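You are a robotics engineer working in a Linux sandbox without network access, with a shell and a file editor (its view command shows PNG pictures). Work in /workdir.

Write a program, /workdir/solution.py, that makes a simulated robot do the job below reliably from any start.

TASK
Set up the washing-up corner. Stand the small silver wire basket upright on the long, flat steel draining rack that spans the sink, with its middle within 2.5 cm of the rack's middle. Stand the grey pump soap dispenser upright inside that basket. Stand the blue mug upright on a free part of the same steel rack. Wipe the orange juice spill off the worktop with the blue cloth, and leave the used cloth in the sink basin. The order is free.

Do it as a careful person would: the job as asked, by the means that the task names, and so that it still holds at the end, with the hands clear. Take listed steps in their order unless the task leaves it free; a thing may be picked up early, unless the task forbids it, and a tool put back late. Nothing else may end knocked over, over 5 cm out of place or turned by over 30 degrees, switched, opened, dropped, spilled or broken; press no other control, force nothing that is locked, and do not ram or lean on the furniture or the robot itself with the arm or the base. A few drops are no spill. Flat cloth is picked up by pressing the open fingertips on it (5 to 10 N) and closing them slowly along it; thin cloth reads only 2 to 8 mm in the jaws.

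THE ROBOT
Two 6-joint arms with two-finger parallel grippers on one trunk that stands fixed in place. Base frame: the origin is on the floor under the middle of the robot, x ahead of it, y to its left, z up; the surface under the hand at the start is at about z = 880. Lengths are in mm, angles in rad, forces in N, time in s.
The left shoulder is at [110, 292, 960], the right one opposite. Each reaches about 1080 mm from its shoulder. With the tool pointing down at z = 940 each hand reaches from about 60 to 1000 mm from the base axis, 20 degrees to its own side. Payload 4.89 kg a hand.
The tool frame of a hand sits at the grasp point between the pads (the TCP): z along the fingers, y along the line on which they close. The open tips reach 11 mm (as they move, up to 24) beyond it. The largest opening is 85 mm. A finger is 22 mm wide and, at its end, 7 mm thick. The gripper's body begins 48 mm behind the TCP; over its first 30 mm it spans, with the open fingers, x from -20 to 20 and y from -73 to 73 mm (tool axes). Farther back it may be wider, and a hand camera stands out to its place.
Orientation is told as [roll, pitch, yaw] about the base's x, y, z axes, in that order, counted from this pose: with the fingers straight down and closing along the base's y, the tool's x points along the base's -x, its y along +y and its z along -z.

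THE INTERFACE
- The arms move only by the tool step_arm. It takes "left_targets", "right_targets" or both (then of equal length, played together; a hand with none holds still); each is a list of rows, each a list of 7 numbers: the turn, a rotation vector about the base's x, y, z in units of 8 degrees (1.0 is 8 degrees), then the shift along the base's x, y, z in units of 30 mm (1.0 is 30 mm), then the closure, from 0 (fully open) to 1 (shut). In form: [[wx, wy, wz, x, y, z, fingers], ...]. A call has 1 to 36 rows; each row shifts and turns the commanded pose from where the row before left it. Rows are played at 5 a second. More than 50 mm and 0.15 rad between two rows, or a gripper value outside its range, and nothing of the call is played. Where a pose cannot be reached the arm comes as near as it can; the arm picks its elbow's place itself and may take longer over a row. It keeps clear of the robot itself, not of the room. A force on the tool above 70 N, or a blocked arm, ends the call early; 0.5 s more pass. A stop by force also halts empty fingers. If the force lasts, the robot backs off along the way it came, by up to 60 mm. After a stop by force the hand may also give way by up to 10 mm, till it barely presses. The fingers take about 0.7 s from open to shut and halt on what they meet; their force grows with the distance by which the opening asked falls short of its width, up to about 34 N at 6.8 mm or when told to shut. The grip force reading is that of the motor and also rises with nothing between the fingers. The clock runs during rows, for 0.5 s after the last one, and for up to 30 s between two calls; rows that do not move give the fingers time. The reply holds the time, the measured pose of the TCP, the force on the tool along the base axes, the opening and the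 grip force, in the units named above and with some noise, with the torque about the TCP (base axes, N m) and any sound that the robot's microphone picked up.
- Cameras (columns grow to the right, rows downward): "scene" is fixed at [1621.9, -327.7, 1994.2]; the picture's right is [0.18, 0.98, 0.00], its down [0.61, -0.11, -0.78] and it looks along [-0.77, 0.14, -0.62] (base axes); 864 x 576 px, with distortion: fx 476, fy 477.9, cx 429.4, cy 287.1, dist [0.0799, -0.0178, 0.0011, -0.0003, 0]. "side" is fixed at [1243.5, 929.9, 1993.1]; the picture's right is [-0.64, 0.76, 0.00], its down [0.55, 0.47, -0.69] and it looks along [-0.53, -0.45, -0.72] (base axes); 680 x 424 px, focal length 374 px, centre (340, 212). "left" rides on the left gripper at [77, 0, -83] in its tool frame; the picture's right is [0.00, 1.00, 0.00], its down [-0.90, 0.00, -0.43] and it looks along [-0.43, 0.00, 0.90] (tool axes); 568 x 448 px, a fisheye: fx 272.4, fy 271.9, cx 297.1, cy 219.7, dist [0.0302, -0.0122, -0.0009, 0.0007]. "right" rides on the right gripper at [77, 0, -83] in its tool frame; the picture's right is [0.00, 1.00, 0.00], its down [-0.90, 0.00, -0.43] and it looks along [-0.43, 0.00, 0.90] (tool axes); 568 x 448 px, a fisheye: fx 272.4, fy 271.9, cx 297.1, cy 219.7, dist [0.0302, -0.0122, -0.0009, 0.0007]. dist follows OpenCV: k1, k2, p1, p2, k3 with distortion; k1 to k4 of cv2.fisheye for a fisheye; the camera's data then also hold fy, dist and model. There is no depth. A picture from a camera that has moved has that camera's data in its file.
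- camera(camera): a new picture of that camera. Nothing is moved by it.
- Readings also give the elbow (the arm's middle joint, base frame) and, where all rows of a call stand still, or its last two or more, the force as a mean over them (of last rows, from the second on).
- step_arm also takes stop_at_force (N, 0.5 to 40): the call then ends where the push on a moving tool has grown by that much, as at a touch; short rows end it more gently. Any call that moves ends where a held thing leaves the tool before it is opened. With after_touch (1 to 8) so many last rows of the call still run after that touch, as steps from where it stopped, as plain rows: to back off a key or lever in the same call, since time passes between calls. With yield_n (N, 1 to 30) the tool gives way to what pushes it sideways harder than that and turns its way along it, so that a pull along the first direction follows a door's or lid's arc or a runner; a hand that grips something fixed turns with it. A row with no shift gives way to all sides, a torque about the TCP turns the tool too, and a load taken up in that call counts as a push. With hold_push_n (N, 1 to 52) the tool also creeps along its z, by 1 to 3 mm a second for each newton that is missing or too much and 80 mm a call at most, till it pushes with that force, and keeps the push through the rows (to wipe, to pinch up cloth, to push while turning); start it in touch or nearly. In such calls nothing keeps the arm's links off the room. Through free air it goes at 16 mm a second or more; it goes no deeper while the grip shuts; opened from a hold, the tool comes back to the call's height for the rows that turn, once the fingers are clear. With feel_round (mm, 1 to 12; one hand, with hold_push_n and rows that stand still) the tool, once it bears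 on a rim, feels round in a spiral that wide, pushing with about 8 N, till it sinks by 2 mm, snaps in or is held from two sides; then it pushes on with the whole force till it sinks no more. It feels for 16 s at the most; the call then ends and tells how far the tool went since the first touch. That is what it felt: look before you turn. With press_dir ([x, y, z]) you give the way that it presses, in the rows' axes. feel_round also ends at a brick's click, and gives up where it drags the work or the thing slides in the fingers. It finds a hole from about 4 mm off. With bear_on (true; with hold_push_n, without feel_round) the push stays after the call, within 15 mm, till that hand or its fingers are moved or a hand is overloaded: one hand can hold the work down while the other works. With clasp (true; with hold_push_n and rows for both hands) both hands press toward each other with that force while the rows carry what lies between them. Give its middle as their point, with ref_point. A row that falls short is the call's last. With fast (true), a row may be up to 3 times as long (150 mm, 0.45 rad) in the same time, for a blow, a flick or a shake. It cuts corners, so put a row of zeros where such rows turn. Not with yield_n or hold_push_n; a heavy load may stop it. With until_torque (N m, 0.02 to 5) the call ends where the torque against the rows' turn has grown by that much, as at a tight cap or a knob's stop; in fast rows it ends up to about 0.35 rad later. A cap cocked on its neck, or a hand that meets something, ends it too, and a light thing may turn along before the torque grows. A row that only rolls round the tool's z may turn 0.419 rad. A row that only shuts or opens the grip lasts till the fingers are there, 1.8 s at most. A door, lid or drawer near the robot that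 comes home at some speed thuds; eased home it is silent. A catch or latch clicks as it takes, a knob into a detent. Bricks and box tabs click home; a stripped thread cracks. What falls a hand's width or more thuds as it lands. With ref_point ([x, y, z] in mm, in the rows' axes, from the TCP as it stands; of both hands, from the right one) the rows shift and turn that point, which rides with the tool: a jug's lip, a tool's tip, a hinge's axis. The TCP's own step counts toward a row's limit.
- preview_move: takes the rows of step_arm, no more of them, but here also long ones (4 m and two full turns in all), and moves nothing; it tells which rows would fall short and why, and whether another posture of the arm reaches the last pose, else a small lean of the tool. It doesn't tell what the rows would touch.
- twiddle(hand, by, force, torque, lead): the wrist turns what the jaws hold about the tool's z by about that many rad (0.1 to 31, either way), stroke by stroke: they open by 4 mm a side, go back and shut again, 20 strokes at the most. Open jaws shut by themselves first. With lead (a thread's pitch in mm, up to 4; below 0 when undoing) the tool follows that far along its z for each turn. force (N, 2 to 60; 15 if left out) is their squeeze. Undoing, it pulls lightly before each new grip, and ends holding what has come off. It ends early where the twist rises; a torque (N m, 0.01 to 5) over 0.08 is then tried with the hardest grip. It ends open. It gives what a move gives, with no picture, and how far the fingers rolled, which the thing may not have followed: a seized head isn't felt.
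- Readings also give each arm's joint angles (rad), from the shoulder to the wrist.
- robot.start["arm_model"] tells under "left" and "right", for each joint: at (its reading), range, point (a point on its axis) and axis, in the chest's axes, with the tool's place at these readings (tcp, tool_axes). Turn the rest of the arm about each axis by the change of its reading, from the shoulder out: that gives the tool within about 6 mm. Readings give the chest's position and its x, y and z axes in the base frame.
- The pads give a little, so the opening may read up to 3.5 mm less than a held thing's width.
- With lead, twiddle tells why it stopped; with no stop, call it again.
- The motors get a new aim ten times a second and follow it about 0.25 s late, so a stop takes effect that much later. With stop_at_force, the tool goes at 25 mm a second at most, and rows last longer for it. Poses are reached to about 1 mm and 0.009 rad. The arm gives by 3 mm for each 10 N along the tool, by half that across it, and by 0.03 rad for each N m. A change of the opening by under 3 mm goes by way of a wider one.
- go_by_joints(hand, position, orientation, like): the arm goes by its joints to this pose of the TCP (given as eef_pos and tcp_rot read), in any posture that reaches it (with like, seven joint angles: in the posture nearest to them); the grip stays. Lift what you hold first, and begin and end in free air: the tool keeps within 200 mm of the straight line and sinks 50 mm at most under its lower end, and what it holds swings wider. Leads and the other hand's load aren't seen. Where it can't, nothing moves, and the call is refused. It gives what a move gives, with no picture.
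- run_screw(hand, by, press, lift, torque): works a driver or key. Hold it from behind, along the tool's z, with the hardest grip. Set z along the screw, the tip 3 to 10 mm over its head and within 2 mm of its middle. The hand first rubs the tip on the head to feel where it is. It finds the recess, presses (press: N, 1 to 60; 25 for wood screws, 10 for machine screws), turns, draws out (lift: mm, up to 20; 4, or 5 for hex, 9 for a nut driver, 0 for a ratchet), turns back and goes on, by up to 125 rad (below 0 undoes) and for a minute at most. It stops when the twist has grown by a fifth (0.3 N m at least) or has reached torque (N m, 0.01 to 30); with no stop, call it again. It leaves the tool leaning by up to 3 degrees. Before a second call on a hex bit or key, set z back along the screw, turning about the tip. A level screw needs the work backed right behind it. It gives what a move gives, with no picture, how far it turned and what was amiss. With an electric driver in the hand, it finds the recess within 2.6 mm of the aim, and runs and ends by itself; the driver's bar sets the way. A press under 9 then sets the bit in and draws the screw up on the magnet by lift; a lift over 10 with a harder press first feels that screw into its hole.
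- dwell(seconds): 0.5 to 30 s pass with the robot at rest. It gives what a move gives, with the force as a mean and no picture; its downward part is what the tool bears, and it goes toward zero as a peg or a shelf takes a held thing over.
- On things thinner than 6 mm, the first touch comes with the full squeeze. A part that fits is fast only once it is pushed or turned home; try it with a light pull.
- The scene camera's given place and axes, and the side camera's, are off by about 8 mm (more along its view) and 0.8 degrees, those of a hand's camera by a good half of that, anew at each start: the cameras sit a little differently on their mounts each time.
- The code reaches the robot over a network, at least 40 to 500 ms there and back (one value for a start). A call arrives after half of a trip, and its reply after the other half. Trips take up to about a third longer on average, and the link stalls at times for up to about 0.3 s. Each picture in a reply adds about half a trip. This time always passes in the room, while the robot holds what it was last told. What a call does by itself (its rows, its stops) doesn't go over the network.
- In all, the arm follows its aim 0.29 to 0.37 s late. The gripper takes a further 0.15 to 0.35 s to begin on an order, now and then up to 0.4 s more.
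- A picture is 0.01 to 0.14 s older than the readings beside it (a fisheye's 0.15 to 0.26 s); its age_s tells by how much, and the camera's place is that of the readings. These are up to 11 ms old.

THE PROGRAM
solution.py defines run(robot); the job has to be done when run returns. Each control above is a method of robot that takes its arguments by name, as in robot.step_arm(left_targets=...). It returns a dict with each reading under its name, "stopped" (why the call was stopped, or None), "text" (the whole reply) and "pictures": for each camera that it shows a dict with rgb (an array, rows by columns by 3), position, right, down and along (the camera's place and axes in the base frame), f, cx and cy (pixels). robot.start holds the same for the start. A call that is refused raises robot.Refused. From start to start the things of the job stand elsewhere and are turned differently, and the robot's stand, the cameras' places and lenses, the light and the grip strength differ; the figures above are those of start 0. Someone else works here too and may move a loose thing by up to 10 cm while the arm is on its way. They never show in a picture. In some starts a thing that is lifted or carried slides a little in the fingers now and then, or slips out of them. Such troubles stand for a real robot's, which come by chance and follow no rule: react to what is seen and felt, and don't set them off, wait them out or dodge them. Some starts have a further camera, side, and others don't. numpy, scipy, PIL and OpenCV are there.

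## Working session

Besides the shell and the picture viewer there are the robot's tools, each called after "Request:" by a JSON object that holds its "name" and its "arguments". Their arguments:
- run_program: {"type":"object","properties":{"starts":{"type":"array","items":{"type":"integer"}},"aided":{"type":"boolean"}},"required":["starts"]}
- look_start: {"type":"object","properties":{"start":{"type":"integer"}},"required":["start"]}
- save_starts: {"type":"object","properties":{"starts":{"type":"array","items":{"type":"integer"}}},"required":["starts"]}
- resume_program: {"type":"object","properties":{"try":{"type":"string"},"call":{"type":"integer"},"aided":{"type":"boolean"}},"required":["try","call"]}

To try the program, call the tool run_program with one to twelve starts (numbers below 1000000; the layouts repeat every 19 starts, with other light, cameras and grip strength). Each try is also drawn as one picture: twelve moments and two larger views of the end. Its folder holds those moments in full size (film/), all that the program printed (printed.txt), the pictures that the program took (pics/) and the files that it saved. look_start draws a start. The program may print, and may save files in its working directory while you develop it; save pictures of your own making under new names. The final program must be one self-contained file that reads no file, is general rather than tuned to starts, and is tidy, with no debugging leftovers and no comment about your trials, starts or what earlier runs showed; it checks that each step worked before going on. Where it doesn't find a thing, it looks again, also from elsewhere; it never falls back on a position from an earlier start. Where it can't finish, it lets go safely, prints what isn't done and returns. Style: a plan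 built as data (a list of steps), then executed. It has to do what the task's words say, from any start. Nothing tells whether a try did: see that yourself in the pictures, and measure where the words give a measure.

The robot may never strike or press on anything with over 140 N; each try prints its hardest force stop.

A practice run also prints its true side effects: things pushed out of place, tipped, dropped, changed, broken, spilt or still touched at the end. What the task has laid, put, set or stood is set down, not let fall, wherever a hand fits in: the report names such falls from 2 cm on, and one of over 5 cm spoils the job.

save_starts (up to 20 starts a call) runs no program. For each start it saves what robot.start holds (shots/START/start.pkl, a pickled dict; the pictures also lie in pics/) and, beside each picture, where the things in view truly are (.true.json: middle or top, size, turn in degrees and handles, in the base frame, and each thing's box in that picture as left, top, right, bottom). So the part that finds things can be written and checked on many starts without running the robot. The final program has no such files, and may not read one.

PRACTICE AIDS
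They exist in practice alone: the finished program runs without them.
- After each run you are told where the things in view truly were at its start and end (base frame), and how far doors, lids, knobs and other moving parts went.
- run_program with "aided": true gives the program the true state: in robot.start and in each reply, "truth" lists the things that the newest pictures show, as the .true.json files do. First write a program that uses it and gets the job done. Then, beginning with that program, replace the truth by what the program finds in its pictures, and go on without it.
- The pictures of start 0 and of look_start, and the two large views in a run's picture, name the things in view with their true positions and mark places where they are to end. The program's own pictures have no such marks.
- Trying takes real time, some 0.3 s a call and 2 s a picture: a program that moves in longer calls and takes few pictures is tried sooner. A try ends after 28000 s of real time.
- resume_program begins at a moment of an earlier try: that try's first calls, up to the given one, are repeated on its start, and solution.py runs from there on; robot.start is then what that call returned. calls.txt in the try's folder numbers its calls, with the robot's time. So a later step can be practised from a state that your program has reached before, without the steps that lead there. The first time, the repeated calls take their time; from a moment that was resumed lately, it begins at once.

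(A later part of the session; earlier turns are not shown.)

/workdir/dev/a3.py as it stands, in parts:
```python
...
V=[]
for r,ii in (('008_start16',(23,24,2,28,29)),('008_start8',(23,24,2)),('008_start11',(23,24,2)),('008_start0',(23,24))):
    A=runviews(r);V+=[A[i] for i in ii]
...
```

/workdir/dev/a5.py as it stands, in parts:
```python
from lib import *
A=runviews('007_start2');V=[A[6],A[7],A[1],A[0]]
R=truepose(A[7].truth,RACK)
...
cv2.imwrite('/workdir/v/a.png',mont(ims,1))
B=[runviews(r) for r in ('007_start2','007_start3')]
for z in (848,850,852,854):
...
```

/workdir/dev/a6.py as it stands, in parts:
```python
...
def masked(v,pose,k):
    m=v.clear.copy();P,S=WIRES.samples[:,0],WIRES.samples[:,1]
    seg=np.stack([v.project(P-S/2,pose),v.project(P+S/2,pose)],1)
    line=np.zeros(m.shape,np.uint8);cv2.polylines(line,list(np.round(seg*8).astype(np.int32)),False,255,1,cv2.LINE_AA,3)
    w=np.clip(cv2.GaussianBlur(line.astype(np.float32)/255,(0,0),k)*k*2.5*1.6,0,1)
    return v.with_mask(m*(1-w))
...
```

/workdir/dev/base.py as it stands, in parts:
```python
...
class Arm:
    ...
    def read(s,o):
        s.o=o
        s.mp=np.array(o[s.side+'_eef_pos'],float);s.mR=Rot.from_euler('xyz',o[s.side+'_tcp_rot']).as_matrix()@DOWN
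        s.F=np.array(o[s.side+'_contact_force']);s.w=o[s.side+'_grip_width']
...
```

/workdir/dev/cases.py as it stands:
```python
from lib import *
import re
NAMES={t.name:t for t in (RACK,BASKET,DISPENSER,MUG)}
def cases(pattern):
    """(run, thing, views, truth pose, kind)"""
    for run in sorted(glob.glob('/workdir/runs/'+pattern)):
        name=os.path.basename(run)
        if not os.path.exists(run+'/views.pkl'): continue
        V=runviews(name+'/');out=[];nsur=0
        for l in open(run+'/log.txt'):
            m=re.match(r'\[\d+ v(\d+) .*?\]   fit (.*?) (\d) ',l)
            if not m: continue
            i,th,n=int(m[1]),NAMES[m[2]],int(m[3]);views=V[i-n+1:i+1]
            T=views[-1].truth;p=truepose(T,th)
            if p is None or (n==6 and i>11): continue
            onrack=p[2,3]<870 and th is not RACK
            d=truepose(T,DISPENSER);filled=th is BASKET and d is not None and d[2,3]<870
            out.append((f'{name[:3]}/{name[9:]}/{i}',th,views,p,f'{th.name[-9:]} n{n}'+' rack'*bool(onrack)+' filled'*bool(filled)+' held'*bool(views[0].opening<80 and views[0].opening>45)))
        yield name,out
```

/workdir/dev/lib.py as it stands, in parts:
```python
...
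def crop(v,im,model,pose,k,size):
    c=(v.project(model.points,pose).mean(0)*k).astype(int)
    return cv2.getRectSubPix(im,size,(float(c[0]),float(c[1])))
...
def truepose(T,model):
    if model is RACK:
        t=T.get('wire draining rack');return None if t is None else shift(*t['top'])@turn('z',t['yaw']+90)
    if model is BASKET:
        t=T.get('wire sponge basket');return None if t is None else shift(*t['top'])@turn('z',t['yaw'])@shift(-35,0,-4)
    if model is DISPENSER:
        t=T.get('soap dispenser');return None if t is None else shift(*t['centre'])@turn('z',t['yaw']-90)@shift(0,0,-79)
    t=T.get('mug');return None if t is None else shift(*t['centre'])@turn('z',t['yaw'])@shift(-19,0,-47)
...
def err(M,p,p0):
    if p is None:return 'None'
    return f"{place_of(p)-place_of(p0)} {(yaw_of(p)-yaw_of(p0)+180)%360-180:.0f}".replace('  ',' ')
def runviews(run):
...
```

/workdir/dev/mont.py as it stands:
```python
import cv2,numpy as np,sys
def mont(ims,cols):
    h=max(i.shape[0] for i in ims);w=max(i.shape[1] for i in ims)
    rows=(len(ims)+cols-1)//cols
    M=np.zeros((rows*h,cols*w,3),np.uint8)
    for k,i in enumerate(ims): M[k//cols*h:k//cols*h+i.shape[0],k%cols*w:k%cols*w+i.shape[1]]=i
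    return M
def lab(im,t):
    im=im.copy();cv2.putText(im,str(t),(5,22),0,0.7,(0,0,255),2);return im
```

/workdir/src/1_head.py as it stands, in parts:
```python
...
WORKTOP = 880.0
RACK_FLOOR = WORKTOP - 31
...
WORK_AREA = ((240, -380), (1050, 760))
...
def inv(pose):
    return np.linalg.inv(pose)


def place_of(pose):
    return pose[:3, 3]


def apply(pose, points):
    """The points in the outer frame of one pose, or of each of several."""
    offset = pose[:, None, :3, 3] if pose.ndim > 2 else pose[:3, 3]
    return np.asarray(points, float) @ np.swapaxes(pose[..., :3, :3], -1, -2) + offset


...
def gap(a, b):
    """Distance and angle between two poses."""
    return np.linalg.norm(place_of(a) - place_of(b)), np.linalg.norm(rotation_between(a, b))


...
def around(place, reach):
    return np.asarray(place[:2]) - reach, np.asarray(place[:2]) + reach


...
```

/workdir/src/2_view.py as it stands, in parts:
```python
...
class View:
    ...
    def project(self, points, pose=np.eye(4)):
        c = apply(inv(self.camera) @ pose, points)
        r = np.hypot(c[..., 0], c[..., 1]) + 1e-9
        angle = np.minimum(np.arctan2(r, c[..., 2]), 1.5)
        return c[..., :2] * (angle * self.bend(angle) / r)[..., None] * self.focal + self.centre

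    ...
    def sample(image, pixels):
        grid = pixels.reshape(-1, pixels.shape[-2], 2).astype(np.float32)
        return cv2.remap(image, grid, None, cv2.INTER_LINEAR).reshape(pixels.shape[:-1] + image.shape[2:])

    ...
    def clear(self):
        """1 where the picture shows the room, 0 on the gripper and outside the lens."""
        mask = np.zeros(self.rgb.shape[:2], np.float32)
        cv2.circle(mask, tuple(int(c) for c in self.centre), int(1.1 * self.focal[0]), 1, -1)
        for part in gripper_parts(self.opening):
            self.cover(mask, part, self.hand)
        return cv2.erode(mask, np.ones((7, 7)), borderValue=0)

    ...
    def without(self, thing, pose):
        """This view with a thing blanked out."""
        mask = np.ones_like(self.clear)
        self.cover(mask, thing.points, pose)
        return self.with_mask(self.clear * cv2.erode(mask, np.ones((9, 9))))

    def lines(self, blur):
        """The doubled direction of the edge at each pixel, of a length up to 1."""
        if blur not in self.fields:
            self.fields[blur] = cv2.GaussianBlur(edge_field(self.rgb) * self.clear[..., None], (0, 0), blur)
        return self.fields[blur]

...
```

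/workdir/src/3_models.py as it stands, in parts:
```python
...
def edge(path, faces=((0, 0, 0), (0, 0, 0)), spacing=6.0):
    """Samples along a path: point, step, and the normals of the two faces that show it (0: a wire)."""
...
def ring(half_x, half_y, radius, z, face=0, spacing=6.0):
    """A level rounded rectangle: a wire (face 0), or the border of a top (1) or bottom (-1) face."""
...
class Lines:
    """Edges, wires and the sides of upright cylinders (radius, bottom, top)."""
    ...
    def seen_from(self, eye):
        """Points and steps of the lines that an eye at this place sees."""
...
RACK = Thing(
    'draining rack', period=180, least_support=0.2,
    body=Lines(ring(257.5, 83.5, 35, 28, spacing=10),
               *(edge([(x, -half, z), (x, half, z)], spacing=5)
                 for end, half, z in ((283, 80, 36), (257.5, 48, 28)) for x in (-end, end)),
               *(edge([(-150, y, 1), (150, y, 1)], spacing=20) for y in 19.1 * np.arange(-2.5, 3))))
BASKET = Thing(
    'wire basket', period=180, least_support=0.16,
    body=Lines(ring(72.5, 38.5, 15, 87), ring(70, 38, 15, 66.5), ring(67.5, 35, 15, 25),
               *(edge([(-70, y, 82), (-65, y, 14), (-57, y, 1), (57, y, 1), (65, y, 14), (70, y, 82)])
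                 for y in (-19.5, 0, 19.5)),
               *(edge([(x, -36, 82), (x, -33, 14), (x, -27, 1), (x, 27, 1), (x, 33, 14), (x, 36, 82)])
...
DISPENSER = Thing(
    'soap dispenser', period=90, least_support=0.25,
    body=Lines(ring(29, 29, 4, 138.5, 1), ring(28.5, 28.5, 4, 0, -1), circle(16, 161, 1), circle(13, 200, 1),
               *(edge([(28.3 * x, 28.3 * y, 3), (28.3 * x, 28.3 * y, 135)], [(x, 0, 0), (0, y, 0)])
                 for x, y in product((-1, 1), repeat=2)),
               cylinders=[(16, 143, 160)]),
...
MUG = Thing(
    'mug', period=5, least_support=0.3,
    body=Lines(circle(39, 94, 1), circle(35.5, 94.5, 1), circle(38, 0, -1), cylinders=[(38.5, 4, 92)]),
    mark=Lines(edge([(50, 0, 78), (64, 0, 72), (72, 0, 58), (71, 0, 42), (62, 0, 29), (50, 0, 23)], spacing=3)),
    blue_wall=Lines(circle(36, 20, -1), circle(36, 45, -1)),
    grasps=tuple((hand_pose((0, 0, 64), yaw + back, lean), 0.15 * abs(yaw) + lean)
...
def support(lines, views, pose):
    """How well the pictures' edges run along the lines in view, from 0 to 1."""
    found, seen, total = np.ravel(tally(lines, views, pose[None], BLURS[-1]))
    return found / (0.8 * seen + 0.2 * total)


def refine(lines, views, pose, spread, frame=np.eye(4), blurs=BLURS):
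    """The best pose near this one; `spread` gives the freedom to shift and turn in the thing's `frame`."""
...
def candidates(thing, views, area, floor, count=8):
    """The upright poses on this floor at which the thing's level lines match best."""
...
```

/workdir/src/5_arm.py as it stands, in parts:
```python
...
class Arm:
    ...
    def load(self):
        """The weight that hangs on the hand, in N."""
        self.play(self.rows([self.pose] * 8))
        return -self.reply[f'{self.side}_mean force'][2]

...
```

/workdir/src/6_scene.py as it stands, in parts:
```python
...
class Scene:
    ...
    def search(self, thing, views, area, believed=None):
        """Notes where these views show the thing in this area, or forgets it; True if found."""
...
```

```bash
cd /workdir/dev; cat > a7.py <<'E'
from cases import *
exec(open('a6.py').read().split('def job')[0])
ims=[]
for name,C in cases('008_start[0145]'):
    rack=None
    for tag,th,views0,p,kind in C:
        if th is RACK and rack is None: rack=refine(RACK.body,views0,p,(4,4,0,0,0,1))
        if not('basket n2' in kind and 'rack' in kind): continue
        views=[masked(v,rack,1.0) for v in views0]
        fit=lambda q:refine(th.body,views,q,(4,4,0,0,0,4))
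        t=fit(p)
        fl=sorted([(support(th.body,views,q),q) for c in candidates(th,views,around(place_of(p),140),RACK_FLOOR,6) for q in [fit(c)] if gap(q,p)[0]>12],key=lambda a:-a[0])
        print(tag,kind,f'{support(th.body,views,t):.2f}',[round(float(support(th.body,[v],t)),2) for v in views],[(round(float(s),2),err(th,q,p),[round(float(support(th.body,[v],q)),2) for v in views]) for s,q in fl[:2]])
        if len(ims)<8:
          for v in views:
            im=cv2.resize(v.rgb[...,::-1],None,fx=3,fy=3,interpolation=cv2.INTER_CUBIC)
            ims.append(crop(v,im,th,t,3,(420,420)))
cv2.imwrite('/workdir/v/a.png',mont(ims,4))
E
python a7.py
```

```text
008/0/13 re basket n2 rack 0.26 [0.21, 0.31] [(0.2, '[-141.  -27.8  -1. ] -1', [0.27, 0.13]), (0.2, '[-141.  -27.8  -1. ] -1', [0.27, 0.13])]
008/0/22 re basket n2 rack filled 0.20 [0.21, 0.2] [(0.2, '[-144.7 -28.3  -1. ] -1', [0.21, 0.18]), (0.2, '[-144.7 -28.6  -1. ] -1', [0.21, 0.18])]
008/1/13 re basket n2 rack 0.27 [0.25, 0.3] [(0.2, '[ -1.2 -23.9 -1. ] -0', [0.23, 0.18]), (0.2, '[-141.5 -27.2  -1. ] -0', [0.26, 0.14])]
008/1/34 re basket n2 rack filled 0.20 [0.18, 0.21] [(0.2, '[-144.2 -26.  -1. ] 1', [0.25, 0.16]), (0.2, '[-144. -26.  -1.] 1', [0.25, 0.16])]
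008/4/13 re basket n2 rack 0.25 [0.22, 0.29] [(0.18, '[-141.5 -28.1  -1. ] -1', [0.23, 0.14]), (0.18, '[-141.6 -28.1  -1. ] -1', [0.22, 0.14])]
008/4/22 re basket n2 rack filled 0.18 [0.15, 0.21] [(0.2, '[-144.4 -45.2  -1. ] -1', [0.27, 0.13]), (0.18, '[-144.1 -28.4  -1. ] -1', [0.18, 0.17])]
008/5/13 re basket n2 rack 0.29 [0.27, 0.32] [(0.2, '[-142.4 -28.9  -1. ] 0', [0.27, 0.13]), (0.2, '[-142.4 -28.9  -1. ] 0', [0.27, 0.13])]
008/5/22 re basket n2 rack filled 0.18 [0.16, 0.21] [(0.2, '[-143.8 -46.7  -1. ] -0', [0.28, 0.12]), (0.18, '[-144.1 -29.1  -1. ] 0', [0.22, 0.15])]
```

View /workdir/v/a.png

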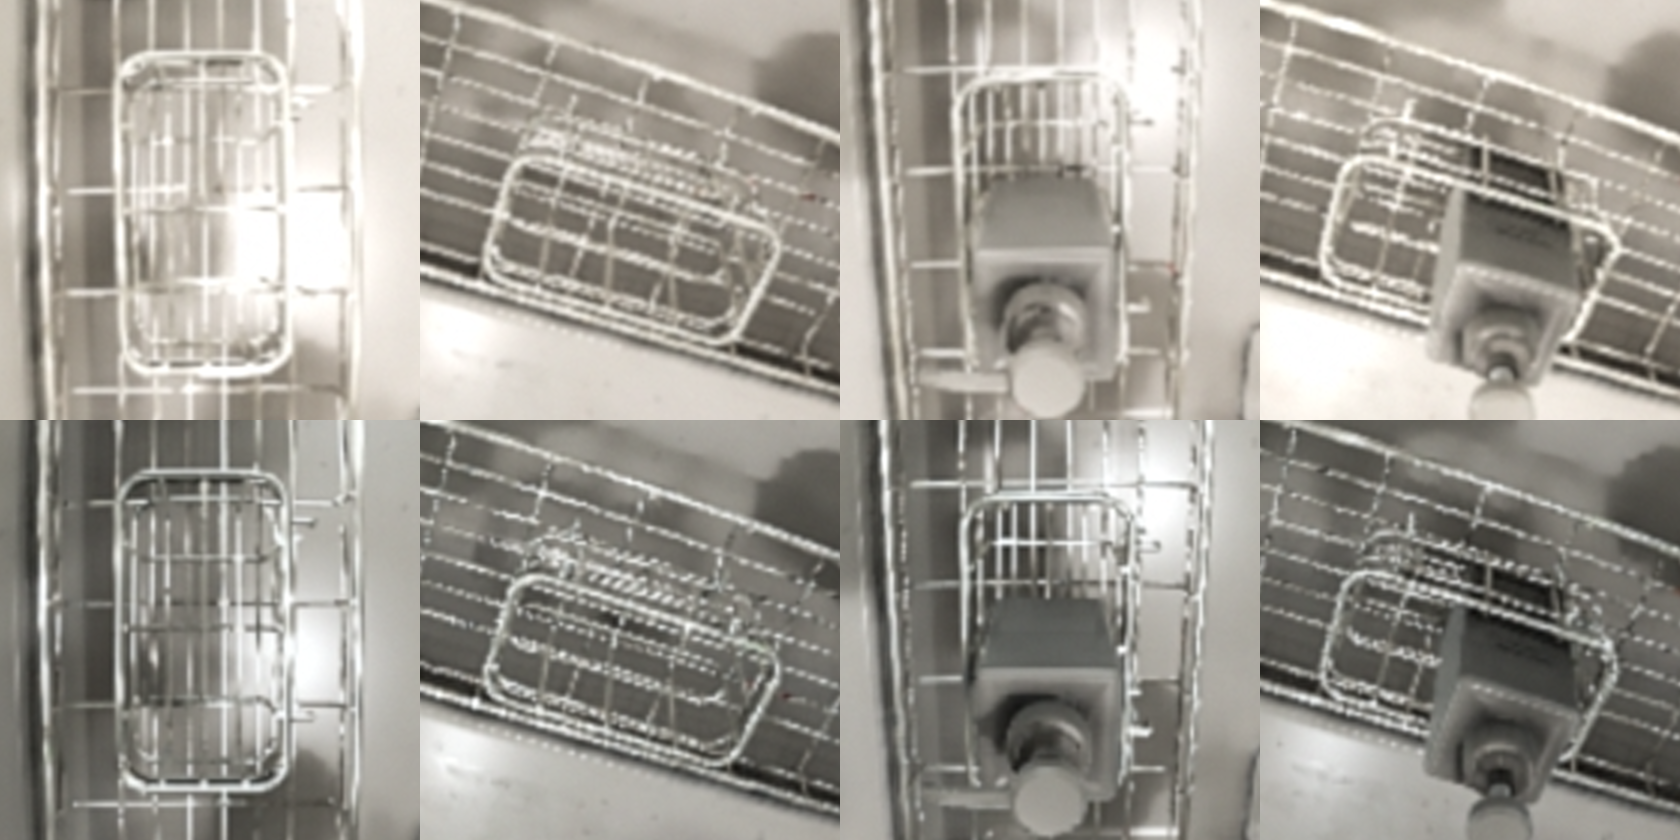

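```bash
cd /workdir/dev; cat > a8.py <<'E'
from cases import *
from collections import defaultdict
from multiprocessing import Pool
from dataclasses import replace
cv2.setNumThreads(1)
def model(tops,low=True):
    return replace(BASKET,body=Lines(*(ring(72.5+d,38.5+d,15+d,87) for d in tops), ring(70, 38, 15, 66.5), ring(67.5, 35, 15, 25),
               *(edge([(-70, y, 82), (-65, y, 14), (-57, y, 1), (57, y, 1), (65, y, 14), (70, y, 82)]) for y in (-19.5, 0, 19.5)),
               *(edge([(x, -36, 82), (x, -33, 14), (x, -27, 1), (x, 27, 1), (x, 33, 14), (x, 36, 82)]) for x in (-39, 0, 39))))
MODELS=dict(a=model((0,)),b=model((-2,0,2)),c=model((-2,-2,2,2)),d=model((-2,-1,0,0,1,2)))
def job(run):
    R=[]
    for name,C in cases(run):
      for tag,th,views,p,kind in C:
        if not('basket' in kind): continue
        d=truepose(views[-1].truth,DISPENSER);rack=truepose(views[-1].truth,RACK)
        if 'held' in kind: views=[views[0].without(DISPENSER,d)]
        area=WORK_AREA if len(views)==6 else around(place_of(p),140)
        cand=[c for f in (WORKTOP,RACK_FLOOR) for c in candidates(MODELS['b'],views,area,f,8) if (f==WORKTOP)!=(abs(c[0,3]-rack[0,3])<245 and abs(c[1,3]-rack[1,3])<75)]
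        hit=min([gap(c,p)[0] for c in cand])
        for k,th in MODELS.items():
            fit=lambda q:refine(th.body,views,q,(4,4,0,0,0,4))
            t=fit(p);st=support(th.body,views,t)
            fl=[support(th.body,views,q) for c in cand if gap(c,p)[0]>8 for q in [fit(c)] if gap(q,p)[0]>12]
            sf=max(fl+[0.001])
            R.append((f'{kind} {k}',(st,sf,st/sf,np.linalg.norm((place_of(t)-place_of(p))[:2]),hit)))
    return R
R=defaultdict(list)
for r in Pool(2).map(job,[os.path.basename(r) for r in sorted(glob.glob('/workdir/runs/'+sys.argv[1]))]):
    for k,x in r:R[k].append(x)
for k in sorted(R):
    a=np.array(R[k]);print(f'{k:30s} n={len(a):2d} true {a[:,0].min():.2f}/{np.median(a[:,0]):.2f} false {np.median(a[:,1]):.2f}/{a[:,1].max():.2f} ratio {a[:,2].min():.2f}/{np.median(a[:,2]):.2f} err {np.median(a[:,3]):.1f}/{a[:,3].max():.1f} hit {a[:,4].max():.0f}')
E
export OMP_NUM_THREADS=1 OPENBLAS_NUM_THREADS=1; time python a8.py '00[78]_*'
```

```text
re basket n1 a                 n=16 true 0.32/0.38 false 0.22/0.31 ratio 1.53/1.72 err 0.4/2.4 hit 5
re basket n1 b                 n=16 true 0.27/0.36 false 0.22/0.29 ratio 1.15/1.67 err 1.0/2.3 hit 5
re basket n1 c                 n=16 true 0.24/0.35 false 0.23/0.29 ratio 1.02/1.65 err 1.5/2.7 hit 5
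re basket n1 d                 n=16 true 0.26/0.38 false 0.25/0.30 ratio 0.87/1.63 err 1.1/2.1 hit 5
re basket n1 rack held a       n=15 true 0.16/0.20 false 0.09/0.14 ratio 1.60/2.24 err 1.6/3.6 hit 1
re basket n1 rack held b       n=15 true 0.20/0.25 false 0.13/0.17 ratio 1.42/1.98 err 1.5/3.5 hit 1
re basket n1 rack held c       n=15 true 0.22/0.26 false 0.15/0.20 ratio 1.35/1.77 err 1.2/2.8 hit 1
re basket n1 rack held d       n=15 true 0.24/0.29 false 0.17/0.23 ratio 1.28/1.65 err 1.9/3.9 hit 1
re basket n2 a                 n=16 true 0.17/0.23 false 0.14/0.17 ratio 1.11/1.77 err 1.3/2.1 hit 13
re basket n2 b                 n=16 true 0.16/0.24 false 0.15/0.20 ratio 1.06/1.68 err 1.3/1.8 hit 13
re basket n2 c                 n=16 true 0.15/0.24 false 0.16/0.21 ratio 1.02/1.61 err 1.5/2.7 hit 13
re basket n2 d                 n=16 true 0.15/0.27 false 0.18/0.23 ratio 0.94/1.51 err 1.1/6.6 hit 13
re basket n2 rack a            n=18 true 0.22/0.28 false 0.23/0.26 ratio 0.91/1.18 err 2.2/3.3 hit 1
re basket n2 rack b            n=18 true 0.26/0.33 false 0.23/0.26 ratio 1.11/1.43 err 1.3/2.7 hit 1
re basket n2 rack c            n=18 true 0.27/0.33 false 0.23/0.26 ratio 1.14/1.41 err 1.1/1.8 hit 1
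re basket n2 rack d            n=18 true 0.31/0.37 false 0.25/0.27 ratio 1.28/1.49 err 1.4/3.0 hit 1
re basket n2 rack filled a     n=17 true 0.19/0.22 false 0.21/0.23 ratio 0.86/1.06 err 1.3/2.3 hit 1
re basket n2 rack filled b     n=17 true 0.21/0.26 false 0.21/0.24 ratio 0.88/1.22 err 0.9/2.1 hit 1
re basket n2 rack filled c     n=17 true 0.21/0.27 false 0.21/0.25 ratio 0.85/1.28 err 0.8/2.0 hit 1
re basket n2 rack filled d     n=17 true 0.25/0.29 false 0.23/0.28 ratio 0.91/1.25 err 0.9/2.0 hit 1
re basket n6 a                 n=15 true 0.18/0.23 false 0.14/0.19 ratio 1.13/1.59 err 1.0/3.4 hit 3
re basket n6 b                 n=15 true 0.21/0.27 false 0.15/0.20 ratio 1.21/1.89 err 1.1/2.7 hit 3
re basket n6 c                 n=15 true 0.22/0.28 false 0.15/0.20 ratio 1.24/1.88 err 1.2/2.5 hit 3
re basket n6 d                 n=15 true 0.23/0.31 false 0.16/0.21 ratio 1.25/1.86 err 1.6/2.8 hit 3
real	3m32.899s
user	6m46.787s
sys	0m5.692s
```

```bash
cd /workdir/dev; cat > a9.py <<'E'
exec(open('a8.py').read().split('MODELS=')[0])
import lib
B=model((-2,0,2))
def tally2(lines, views, poses, blur):
    found, seen, total = 0.0, 0.0, 0.0
    for view in views:
        points, steps = lines.seen_from(apply(inv(poses[0]), place_of(view.camera)))
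        pixels = view.project(points, poses)
        dx, dy = np.moveaxis(10 * (view.project(points + steps / 10, poses) - pixels), -1, 0)
        field, length = view.sample(view.lines(blur), pixels), np.hypot(dx, dy) + 1e-6
        found = found + ((field[..., 0] * (dx * dx - dy * dy) + field[..., 1] * 2 * dx * dy) / length).sum(1)
        seen, total = seen + (length * view.sample(view.leg, pixels)).sum(1), total + length.sum(1)
    return found, seen, total
lib.tally=tally2
def job(run):
    R=[]
    for name,C in cases(run):
      for tag,th,views,p,kind in C:
        if th is MUG or 'ning rack n1' in kind: continue
        if th is BASKET: th=B
        d=truepose(views[-1].truth,DISPENSER);rack=truepose(views[-1].truth,RACK)
        if 'held' in kind: views=[views[0].without(DISPENSER,d)]
        area=WORK_AREA if len(views)==6 else around(place_of(p),110)
        cand=[c for f in (WORKTOP,RACK_FLOOR) for c in candidates(th,views,area,f,8) if (f==WORKTOP)!=(abs(c[0,3]-rack[0,3])<245 and abs(c[1,3]-rack[1,3])<75)] if th is not RACK else candidates(th,views,area,RACK_FLOOR,8)
        for k in (0,1):
            for v in views: v.leg=v.clear*(1-k*cv2.GaussianBlur((v.rgb.min(2)>245).astype(np.float32),(0,0),1)**2)
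            fit=lambda q:refine(th.body,views,q,(4,4,0,0,0,4 if th is not RACK else 1))
            t=fit(p);st=support(th.body,views,t)
            fl=[support(th.body,views,q) for c in cand if gap(c,p)[0]>(8 if th is not RACK else 200) for q in [fit(c)] if gap(q,p)[0]>12]
            sf=max(fl+[0.001])
            R.append((f'{kind} {k}',(st,sf,st/sf,np.linalg.norm((place_of(t)-place_of(p))[:2]),np.mean([(v.leg.sum()/v.clear.sum()) for v in views]))))
    return R
R=defaultdict(list)
for r in Pool(2).map(job,[os.path.basename(r) for r in sorted(glob.glob('/workdir/runs/'+sys.argv[1]))]):
    for k,x in r:R[k].append(x)
for k in sorted(R):
    a=np.array(R[k]);print(f'{k:30s} n={len(a):2d} true {a[:,0].min():.2f}/{np.median(a[:,0]):.2f} false {np.median(a[:,1]):.2f}/{a[:,1].max():.2f} ratio {a[:,2].min():.2f}/{np.median(a[:,2]):.2f} err {np.median(a[:,3]):.1f}/{a[:,3].max():.1f}', np.sort(a[:,4]*100)[:5].astype(int) if k.endswith('6 1') else '')
E
export OMP_NUM_THREADS=1 OPENBLAS_NUM_THREADS=1; time python a9.py '00[78]_*'
```

```text
dispenser n1 0                 n=34 true 0.44/0.48 false 0.24/0.29 ratio 1.62/1.95 err 1.1/2.8 
dispenser n1 1                 n=34 true 0.45/0.49 false 0.24/0.36 ratio 1.41/1.97 err 1.1/2.8 
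dispenser n2 0                 n=33 true 0.28/0.41 false 0.13/0.25 ratio 1.60/3.82 err 0.4/2.9 
dispenser n2 1                 n=33 true 0.30/0.41 false 0.13/0.25 ratio 1.63/2.94 err 0.4/2.9 
dispenser n2 rack 0            n=17 true 0.28/0.31 false 0.13/0.16 ratio 2.05/2.31 err 0.7/1.0 
dispenser n2 rack 1            n=17 true 0.28/0.31 false 0.14/0.17 ratio 1.96/2.29 err 0.7/1.1 
dispenser n6 0                 n=15 true 0.34/0.38 false 0.20/0.22 ratio 1.52/2.02 err 0.5/1.0 
dispenser n6 1                 n=15 true 0.34/0.38 false 0.20/0.22 ratio 1.52/2.04 err 0.5/1.0 [77 88 93 97 97]
ning rack n2 0                 n=37 true 0.28/0.43 false 0.00/0.00 ratio 280.67/429.19 err 1.1/6.9 
ning rack n2 1                 n=37 true 0.28/0.44 false 0.00/0.00 ratio 280.81/442.44 err 1.2/6.8 
ning rack n6 0                 n=15 true 0.21/0.28 false 0.22/0.26 ratio 1.09/1.27 err 0.7/4.8 
ning rack n6 1                 n=15 true 0.21/0.30 false 0.23/0.26 ratio 1.09/1.32 err 0.9/4.8 [77 88 93 97 97]
re basket n1 0                 n=16 true 0.27/0.36 false 0.22/0.29 ratio 1.15/1.66 err 1.0/2.3 
re basket n1 1                 n=16 true 0.27/0.37 false 0.22/0.29 ratio 1.15/1.66 err 1.0/2.3 
re basket n1 rack held 0       n=15 true 0.20/0.25 false 0.12/0.17 ratio 1.42/2.03 err 1.5/3.5 
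re basket n1 rack held 1       n=15 true 0.21/0.25 false 0.12/0.17 ratio 1.46/2.04 err 1.5/3.5 
re basket n2 0                 n=16 true 0.16/0.24 false 0.14/0.16 ratio 0.98/1.86 err 1.3/1.8 
re basket n2 1                 n=16 true 0.21/0.26 false 0.14/0.25 ratio 0.98/1.93 err 1.2/1.8 
re basket n2 rack 0            n=18 true 0.26/0.33 false 0.18/0.21 ratio 1.46/1.82 err 1.3/2.7 
re basket n2 rack 1            n=18 true 0.27/0.33 false 0.18/0.21 ratio 1.60/1.82 err 1.2/2.8 
re basket n2 rack filled 0     n=17 true 0.21/0.26 false 0.15/0.19 ratio 1.43/1.70 err 0.9/2.1 
re basket n2 rack filled 1     n=17 true 0.21/0.26 false 0.15/0.23 ratio 1.14/1.71 err 0.9/2.1 
re basket n6 0                 n=15 true 0.21/0.27 false 0.15/0.20 ratio 1.21/1.89 err 1.1/2.7 
re basket n6 1                 n=15 true 0.21/0.27 false 0.15/0.20 ratio 1.34/1.96 err 1.1/2.8 [77 88 93 97 97]
real	4m17.328s
user	8m9.483s
sys	0m2.195s
```

```bash
cd /workdir/dev; cat > a10.py <<'E'
from cases import *
from scipy.optimize import minimize
S=[]
for r in ('007_start2','007_start3','008_start4','008_start16'):
    A=runviews(r);V=[A[6],A[7],A[1]] if r[2]=='7' else [A[12],A[13],A[1]]
    S.append((V,refine(RACK.body,V,truepose(V[1].truth,RACK),(2,2,0,0,0,1))))
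def sc(L): return np.mean([support(L,V,p) for V,p in S])
best=max(((sc(Lines(ring(x,y,r,z,spacing=10))),x,y,r,z) for x in np.arange(244,260,1.5) for y in np.arange(72,84,1.5) for r in (30,) for z in (4,7,10,13,16)));print(best)
print(max((sc(Lines(ring(best[1],best[2],r,best[4],spacing=6))),r) for r in range(22,42,2)))
print(max((sc(Lines(*(edge([(x,-70,z),(x,70,z)],spacing=20) for x in s*np.arange(-4,5)+o))),s,o,z) for s in (55.3,55.7,56.1) for o in (-17,-16,-15) for z in (1,3,5)))
E
python a10.py
```

```text
(np.float64(0.4842603723553138), np.float64(254.5), np.float64(82.5), 30, 16)
(np.float64(0.4877035316137778), 22)
(np.float64(0.33016915309061495), 55.7, -15, 1)
```

```bash
cd /workdir; python - <<'E'
import glob,re
for f in sorted(glob.glob('runs/00[678]_*/log.txt')):
    out=[]
    for l in open(f):
        m=re.search(r'hand (.*?) \[.*\] (-?\d+) (0\.\d\d) \[\s*([\d.]+)\s+([\d.]+)\s*\]',l)
        if m: out.append(f'{m[1].split()[-1][0]}{float(m[4]):.0f}/{float(m[5]):.0f}')
    print(f[5:16],' '.join(out))
E
grep -h "has_cloth\|patch blue [12]" runs/008_start{0,1,18}/log.txt | cut -c1-100; grep -h "lower" runs/008*/log.txt | awk '{print $8}' | tr '\n' ' '
```

```text
006_start12 b6/4 b3/2 b3/1 d1/0 d0/0 d1/1 d0/0 m2/1 m1/0 m0/0
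007_start15 b3/3 b1/2 b2/2 b3/3 b3/3 b2/1 d2/0 d0/0 d2/1 m3/1 m0/0 m0/0
007_start2/ b5/4 b2/2 b2/2 d3/0 d0/0 d1/1 m2/0 m1/0 m1/0
007_start3/ b5/4 b6/1 b2/2 d1/1 d4/0 d1/0 m2/1 m1/0 m1/0
008_start0/ b4/4 b1/1 b2/2 d0/0 d0/0 d0/0 m4/2 m0/0 m0/0
008_start1/ b5/4 b1/2 b0/0 d30/1 d3/2 d32/0 d2/1 d1/1 d1/1 d2/0 m3/1 m0/0 m0/0
008_start10 b4/4 b2/1 b1/2 d2/0 d4/0 d1/1 m2/1 m1/0 m2/0
008_start11 b3/3 b2/0 b2/1 d1/0 d1/0 d1/1 m2/1 m5/2 m0/0
008_start13 b4/4 b2/2 b1/1 d2/0 d1/0 d2/1 m1/1 m2/0 m0/0
008_start16 b4/4 b3/2 b1/1 d2/0 d1/1 d1/1
008_start18 b4/3 b7/2 b7/3 b3/2 d1/0 d6/0 d1/1 m2/2 m8/2 m0/0
008_start4/ b5/4 b1/1 b0/1 d3/0 d1/1 d1/1 m2/1 m0/0 m0/0
008_start5/ b4/4 b3/1 b2/1 d3/0 d0/0 d0/0 m3/1 m0/0 m0/0
008_start6/ b4/4 b3/2 b2/1 d4/1 d1/1 d1/1 m1/1 m0/0 m0/0
008_start7/ b4/2 b4/2 b2/0 d2/1 d4/0 d0/0 m2/1 m0/0 m0/0
008_start8/ b3/3 b3/1 b2/0 d2/1 d0/1 d0/0 m2/2 m0/0 m0/0
[158 v32 t276 r612]   patch blue 2 [ 458. -192.  894.] 71 24093
[162 v33 t283 r625]   patch blue 1 [ 454. -196.  894.] 72 24588
[168 v34 t304 r858] has_cloth True 8.0
[170 v35 t308 r915] has_cloth True 8.0
[189 v37 t347 r1486] has_cloth True 7.9
[199 v38 t373 r1683]   patch blue 1 [536.6 827.5 702.4] 34 10737
[211 v44 t326 r743]   patch blue 2 [ 458. -192.  894.] 72 24381
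[215 v45 t332 r755]   patch blue 1 [ 454. -196.  894.] 72 24822
[221 v46 t347 r929] has_cloth True 7.8
[223 v47 t351 r987] has_cloth True 7.8
[241 v49 t386 r1535] has_cloth True 7.5
[250 v50 t410 r1758]   patch blue 1 [565.3 814.6 702. ] 40 13230
[253 v63 t373 r864]   patch blue 2 [ 554. -192.  894.] 70 23859
[257 v64 t378 r877]   patch blue 1 [ 553. -196.  894.] 71 24561
[263 v65 t395 r1020] has_cloth True 7.1
[265 v66 t399 r1064] has_cloth True 7.1
[280 v68 t428 r1523] has_cloth True 7.1
[290 v69 t451 r1641]   patch blue 1 [639.4 836.4 700.4] 34 10206
-0.8 4.7 3.6 2.4 3.4 4.2 -4.3 5.4 4.5 -0.2 4.1 8.3 0.4 3.8 4.4 -0.9 4.7 2.9 5.4 4.9 1.0 4.7 4.0 0.0 5.2 4.0 -0.3 5.1 4.4 0.4 4.6 4.1 -0.5 4.8 3.5 
```

View /workdir/runs/008_start0/film.png

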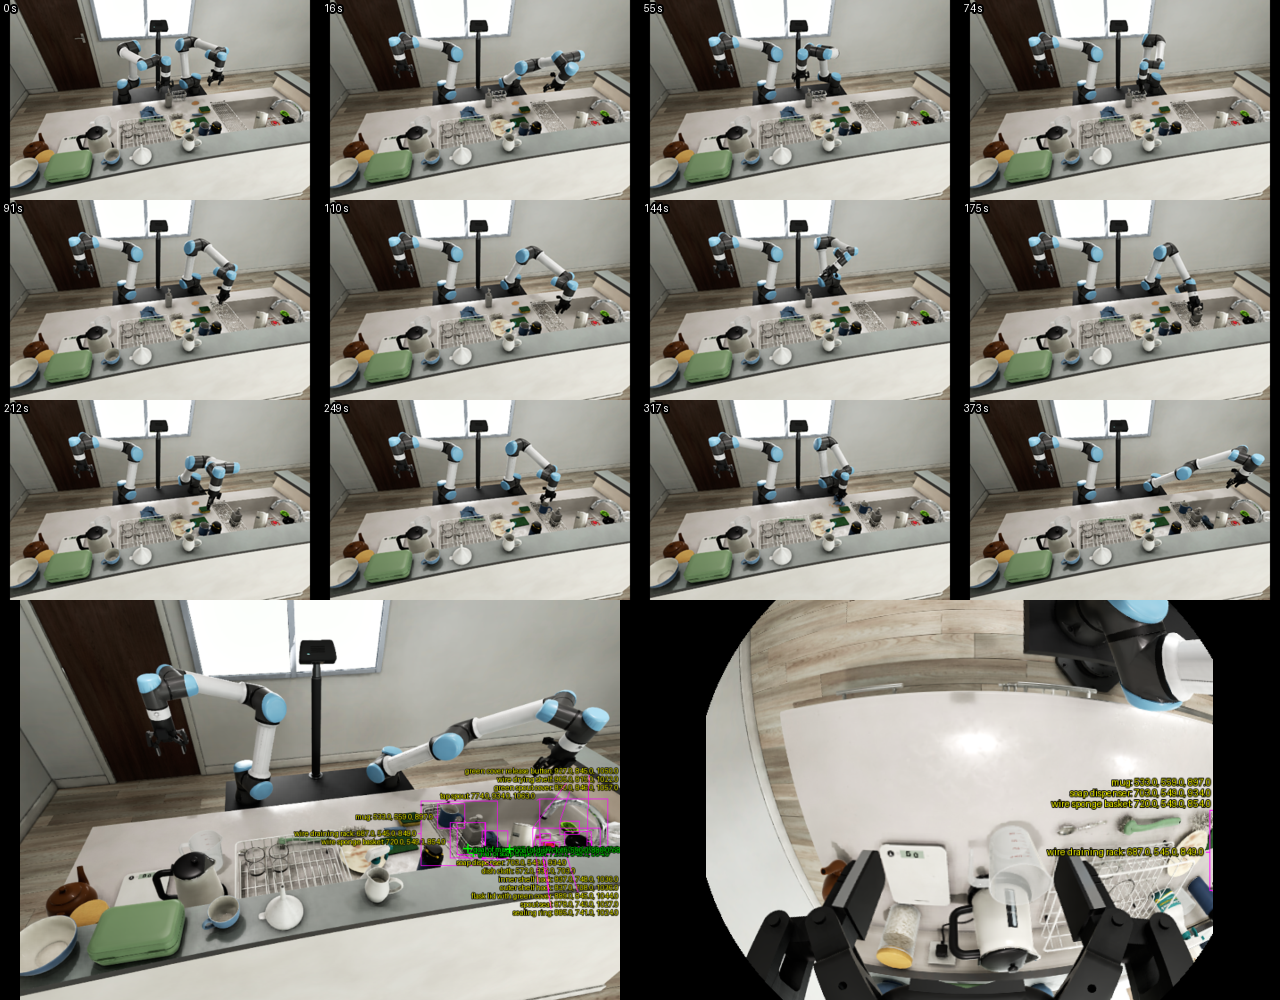

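```bash
cd /workdir/dev; cat > a1.py <<'E'
from lib import *
ims=[]
for r in ('008_start0','008_start5','008_start18'):
    A=runviews(r);ims+=[lab(A[i].rgb[...,::-1].copy(),f'{r[9:]}/{i}') for i in (-5,-3,-1)]
cv2.imwrite('/workdir/v/a.png',mont(ims,3))
E
python a1.py
```

```text
(no output)
```

View /workdir/v/a.png

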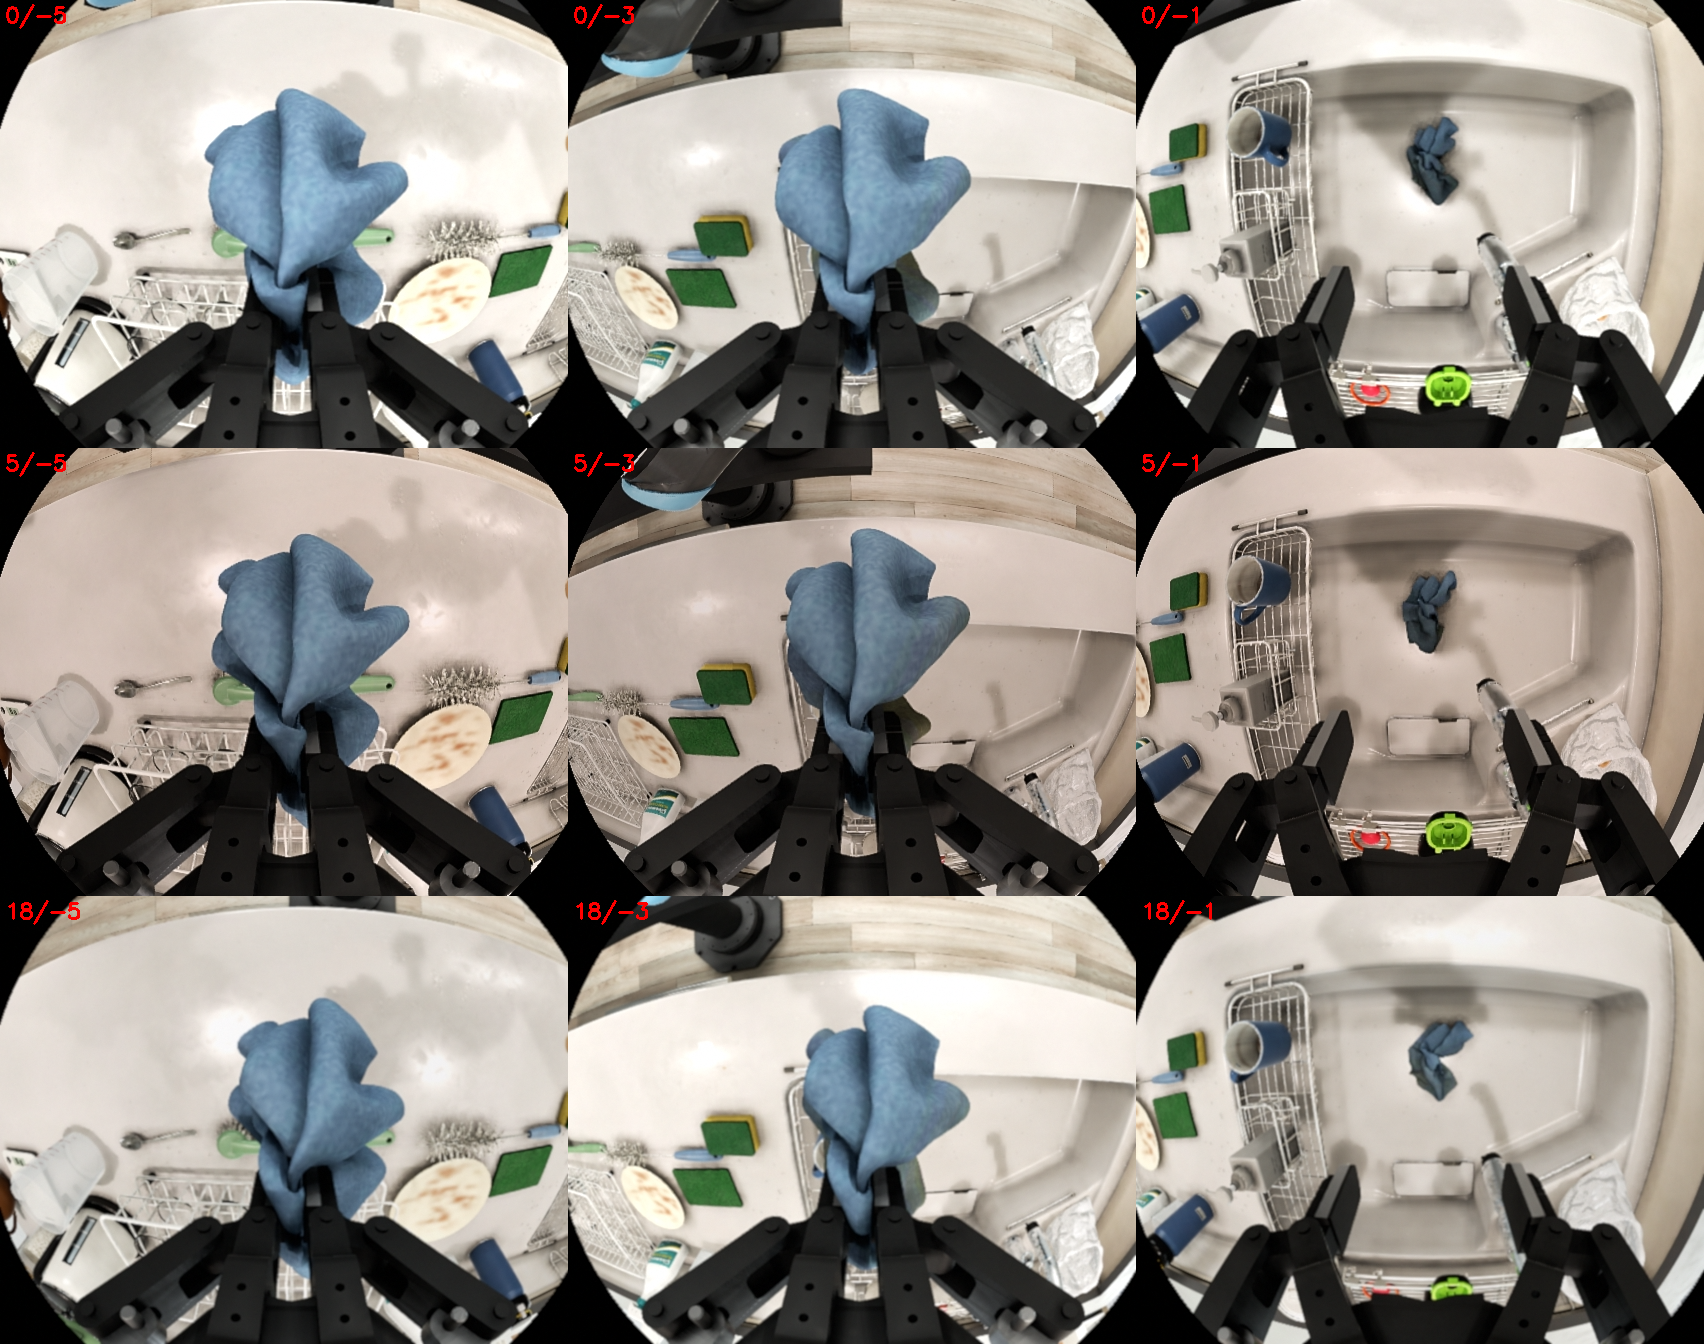

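```bash
cd /workdir; for r in 003_start1 004_start1 005_start2 005_start15; do echo == $r; grep -i "disp" runs/$r/printed.txt | cut -c1-170 | head -14; done
```

```text
== 003_start1
   TRUE {'name': 'soap dispenser', 'centre': [370.0, 20.0, 959.0], 'size': [58.0, 58.0, 158.0], 'yaw': -90.0, 'tilt': 0, 'foot_top_z': [880.0, 1038.0]}
   TRUE {'name': 'soap dispenser', 'centre': [370.0, 20.0, 959.0], 'size': [58.0, 58.0, 158.0], 'yaw': -90.0, 'tilt': 0, 'foot_top_z': [880.0, 1038.0]}
   TRUE {'name': 'soap dispenser', 'centre': [372.0, 18.0, 959.0], 'size': [58.0, 58.0, 158.0], 'yaw': -90.0, 'tilt': 0, 'foot_top_z': [880.0, 1038.0]}
   TRUE {'name': 'soap dispenser', 'centre': [370.0, 17.0, 1028.0], 'size': [58.0, 58.0, 158.0], 'yaw': -90.0, 'tilt': 0, 'foot_top_z': [949.0, 1107.0]}
   TRUE {'name': 'soap dispenser', 'centre': [725.0, 546.0, 1043.0], 'size': [58.0, 58.0, 158.0], 'yaw': 0.0, 'tilt': 2, 'foot_top_z': [963.0, 1123.0]}
   TRUE {'name': 'soap dispenser', 'centre': [727.0, 545.0, 1015.0], 'size': [58.0, 58.0, 158.0], 'yaw': 0.0, 'tilt': 2, 'foot_top_z': [935.0, 1095.0]}
   TRUE {'name': 'soap dispenser', 'centre': [724.0, 520.0, 934.0], 'size': [58.0, 58.0, 158.0], 'yaw': 4.0, 'tilt': 0, 'foot_top_z': [855.0, 1013.0]}
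   TRUE {'name': 'soap dispenser', 'centre': [725.0, 515.0, 934.0], 'size': [58.0, 58.0, 158.0], 'yaw': 5.0, 'tilt': 0, 'foot_top_z': [855.0, 1013.0]}
== 004_start1
== 005_start2
    T soap dispenser [370.0, 20.0, 959.0] -90.0 0
    T soap dispenser [370.0, 20.0, 959.0] -90.0 0
    T soap dispenser [370.0, 20.0, 959.0] -90.0 0
    T soap dispenser [371.0, 17.0, 959.0] -90.0 0
    T soap dispenser [370.0, 18.0, 984.0] -90.0 0
    T soap dispenser [368.0, 16.0, 960.0] -69.0 1
    T soap dispenser [538.0, 394.0, 980.0] -25.0 1
    T soap dispenser [708.0, 541.0, 983.0] 21.0 1
    T soap dispenser [708.0, 542.0, 971.0] 21.0 1
== 005_start15
    T soap dispenser [370.0, 20.0, 959.0] -90.0 0
    T soap dispenser [370.0, 20.0, 959.0] -90.0 0
    T soap dispenser [370.0, 20.0, 959.0] -90.0 0
    T soap dispenser [370.0, 19.0, 959.0] -90.0 0
    T soap dispenser [370.0, 17.0, 985.0] -90.0 0
    T soap dispenser [371.0, 59.0, 993.0] -91.0 13
    T soap dispenser [509.0, 424.0, 1016.0] -45.0 12
    T soap dispenser [658.0, 539.0, 1020.0] -1.0 14
    T soap dispenser [648.0, 542.0, 983.0] 0.0 29
```

```bash
cd /workdir; python - <<'E'
import pickle,numpy as np
np.set_printoptions(precision=2,suppress=True)
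d=pickle.load(open('shots/0/start.pkl','rb'));m=d['arm_model']['left']
for k,v in m.items():
    if isinstance(v,list) and isinstance(v[0],dict):
        for j in v: print(j)
    else: print(k,v)
E
```

```text
at [-0.37385, -0.31084, 0.0, 1.83748, 1.52664, 1.5708, -0.37402]
range [[-2.96706, 2.96706], [-1.65806, 1.95477], [0.0, 0.0], [0.03491, 2.86234], [-1.15192, 4.76475], [-2.96706, 2.96706], [-3.05433, 3.05433]]
point [[60.0, 420.0, 0.0], [110.4, 291.5, 0.0], [110.4, 291.5, 0.0], [-58.5, 366.0, 404.6], [306.1, 509.0, 421.9], [352.5, 390.8, 421.9], [445.6, 427.3, 321.9]]
axis [[0.0, 0.0, -1.0], [-0.3652, 0.9309, 0.0], [0.0, 0.0, 0.0], [-0.3652, 0.9309, 0.0], [0.3652, -0.9309, 0.0], [0.9309, 0.3652, 0.0], [0.0, 0.0, 1.0]]
slides [False, False, False, False, False, False, False]
tcp [445.6, 427.3, 179.9]
tool_axes [[-1.0, 0.0002, 0.0], [0.0002, 1.0, 0.0], [0.0, 0.0, -1.0]]
```

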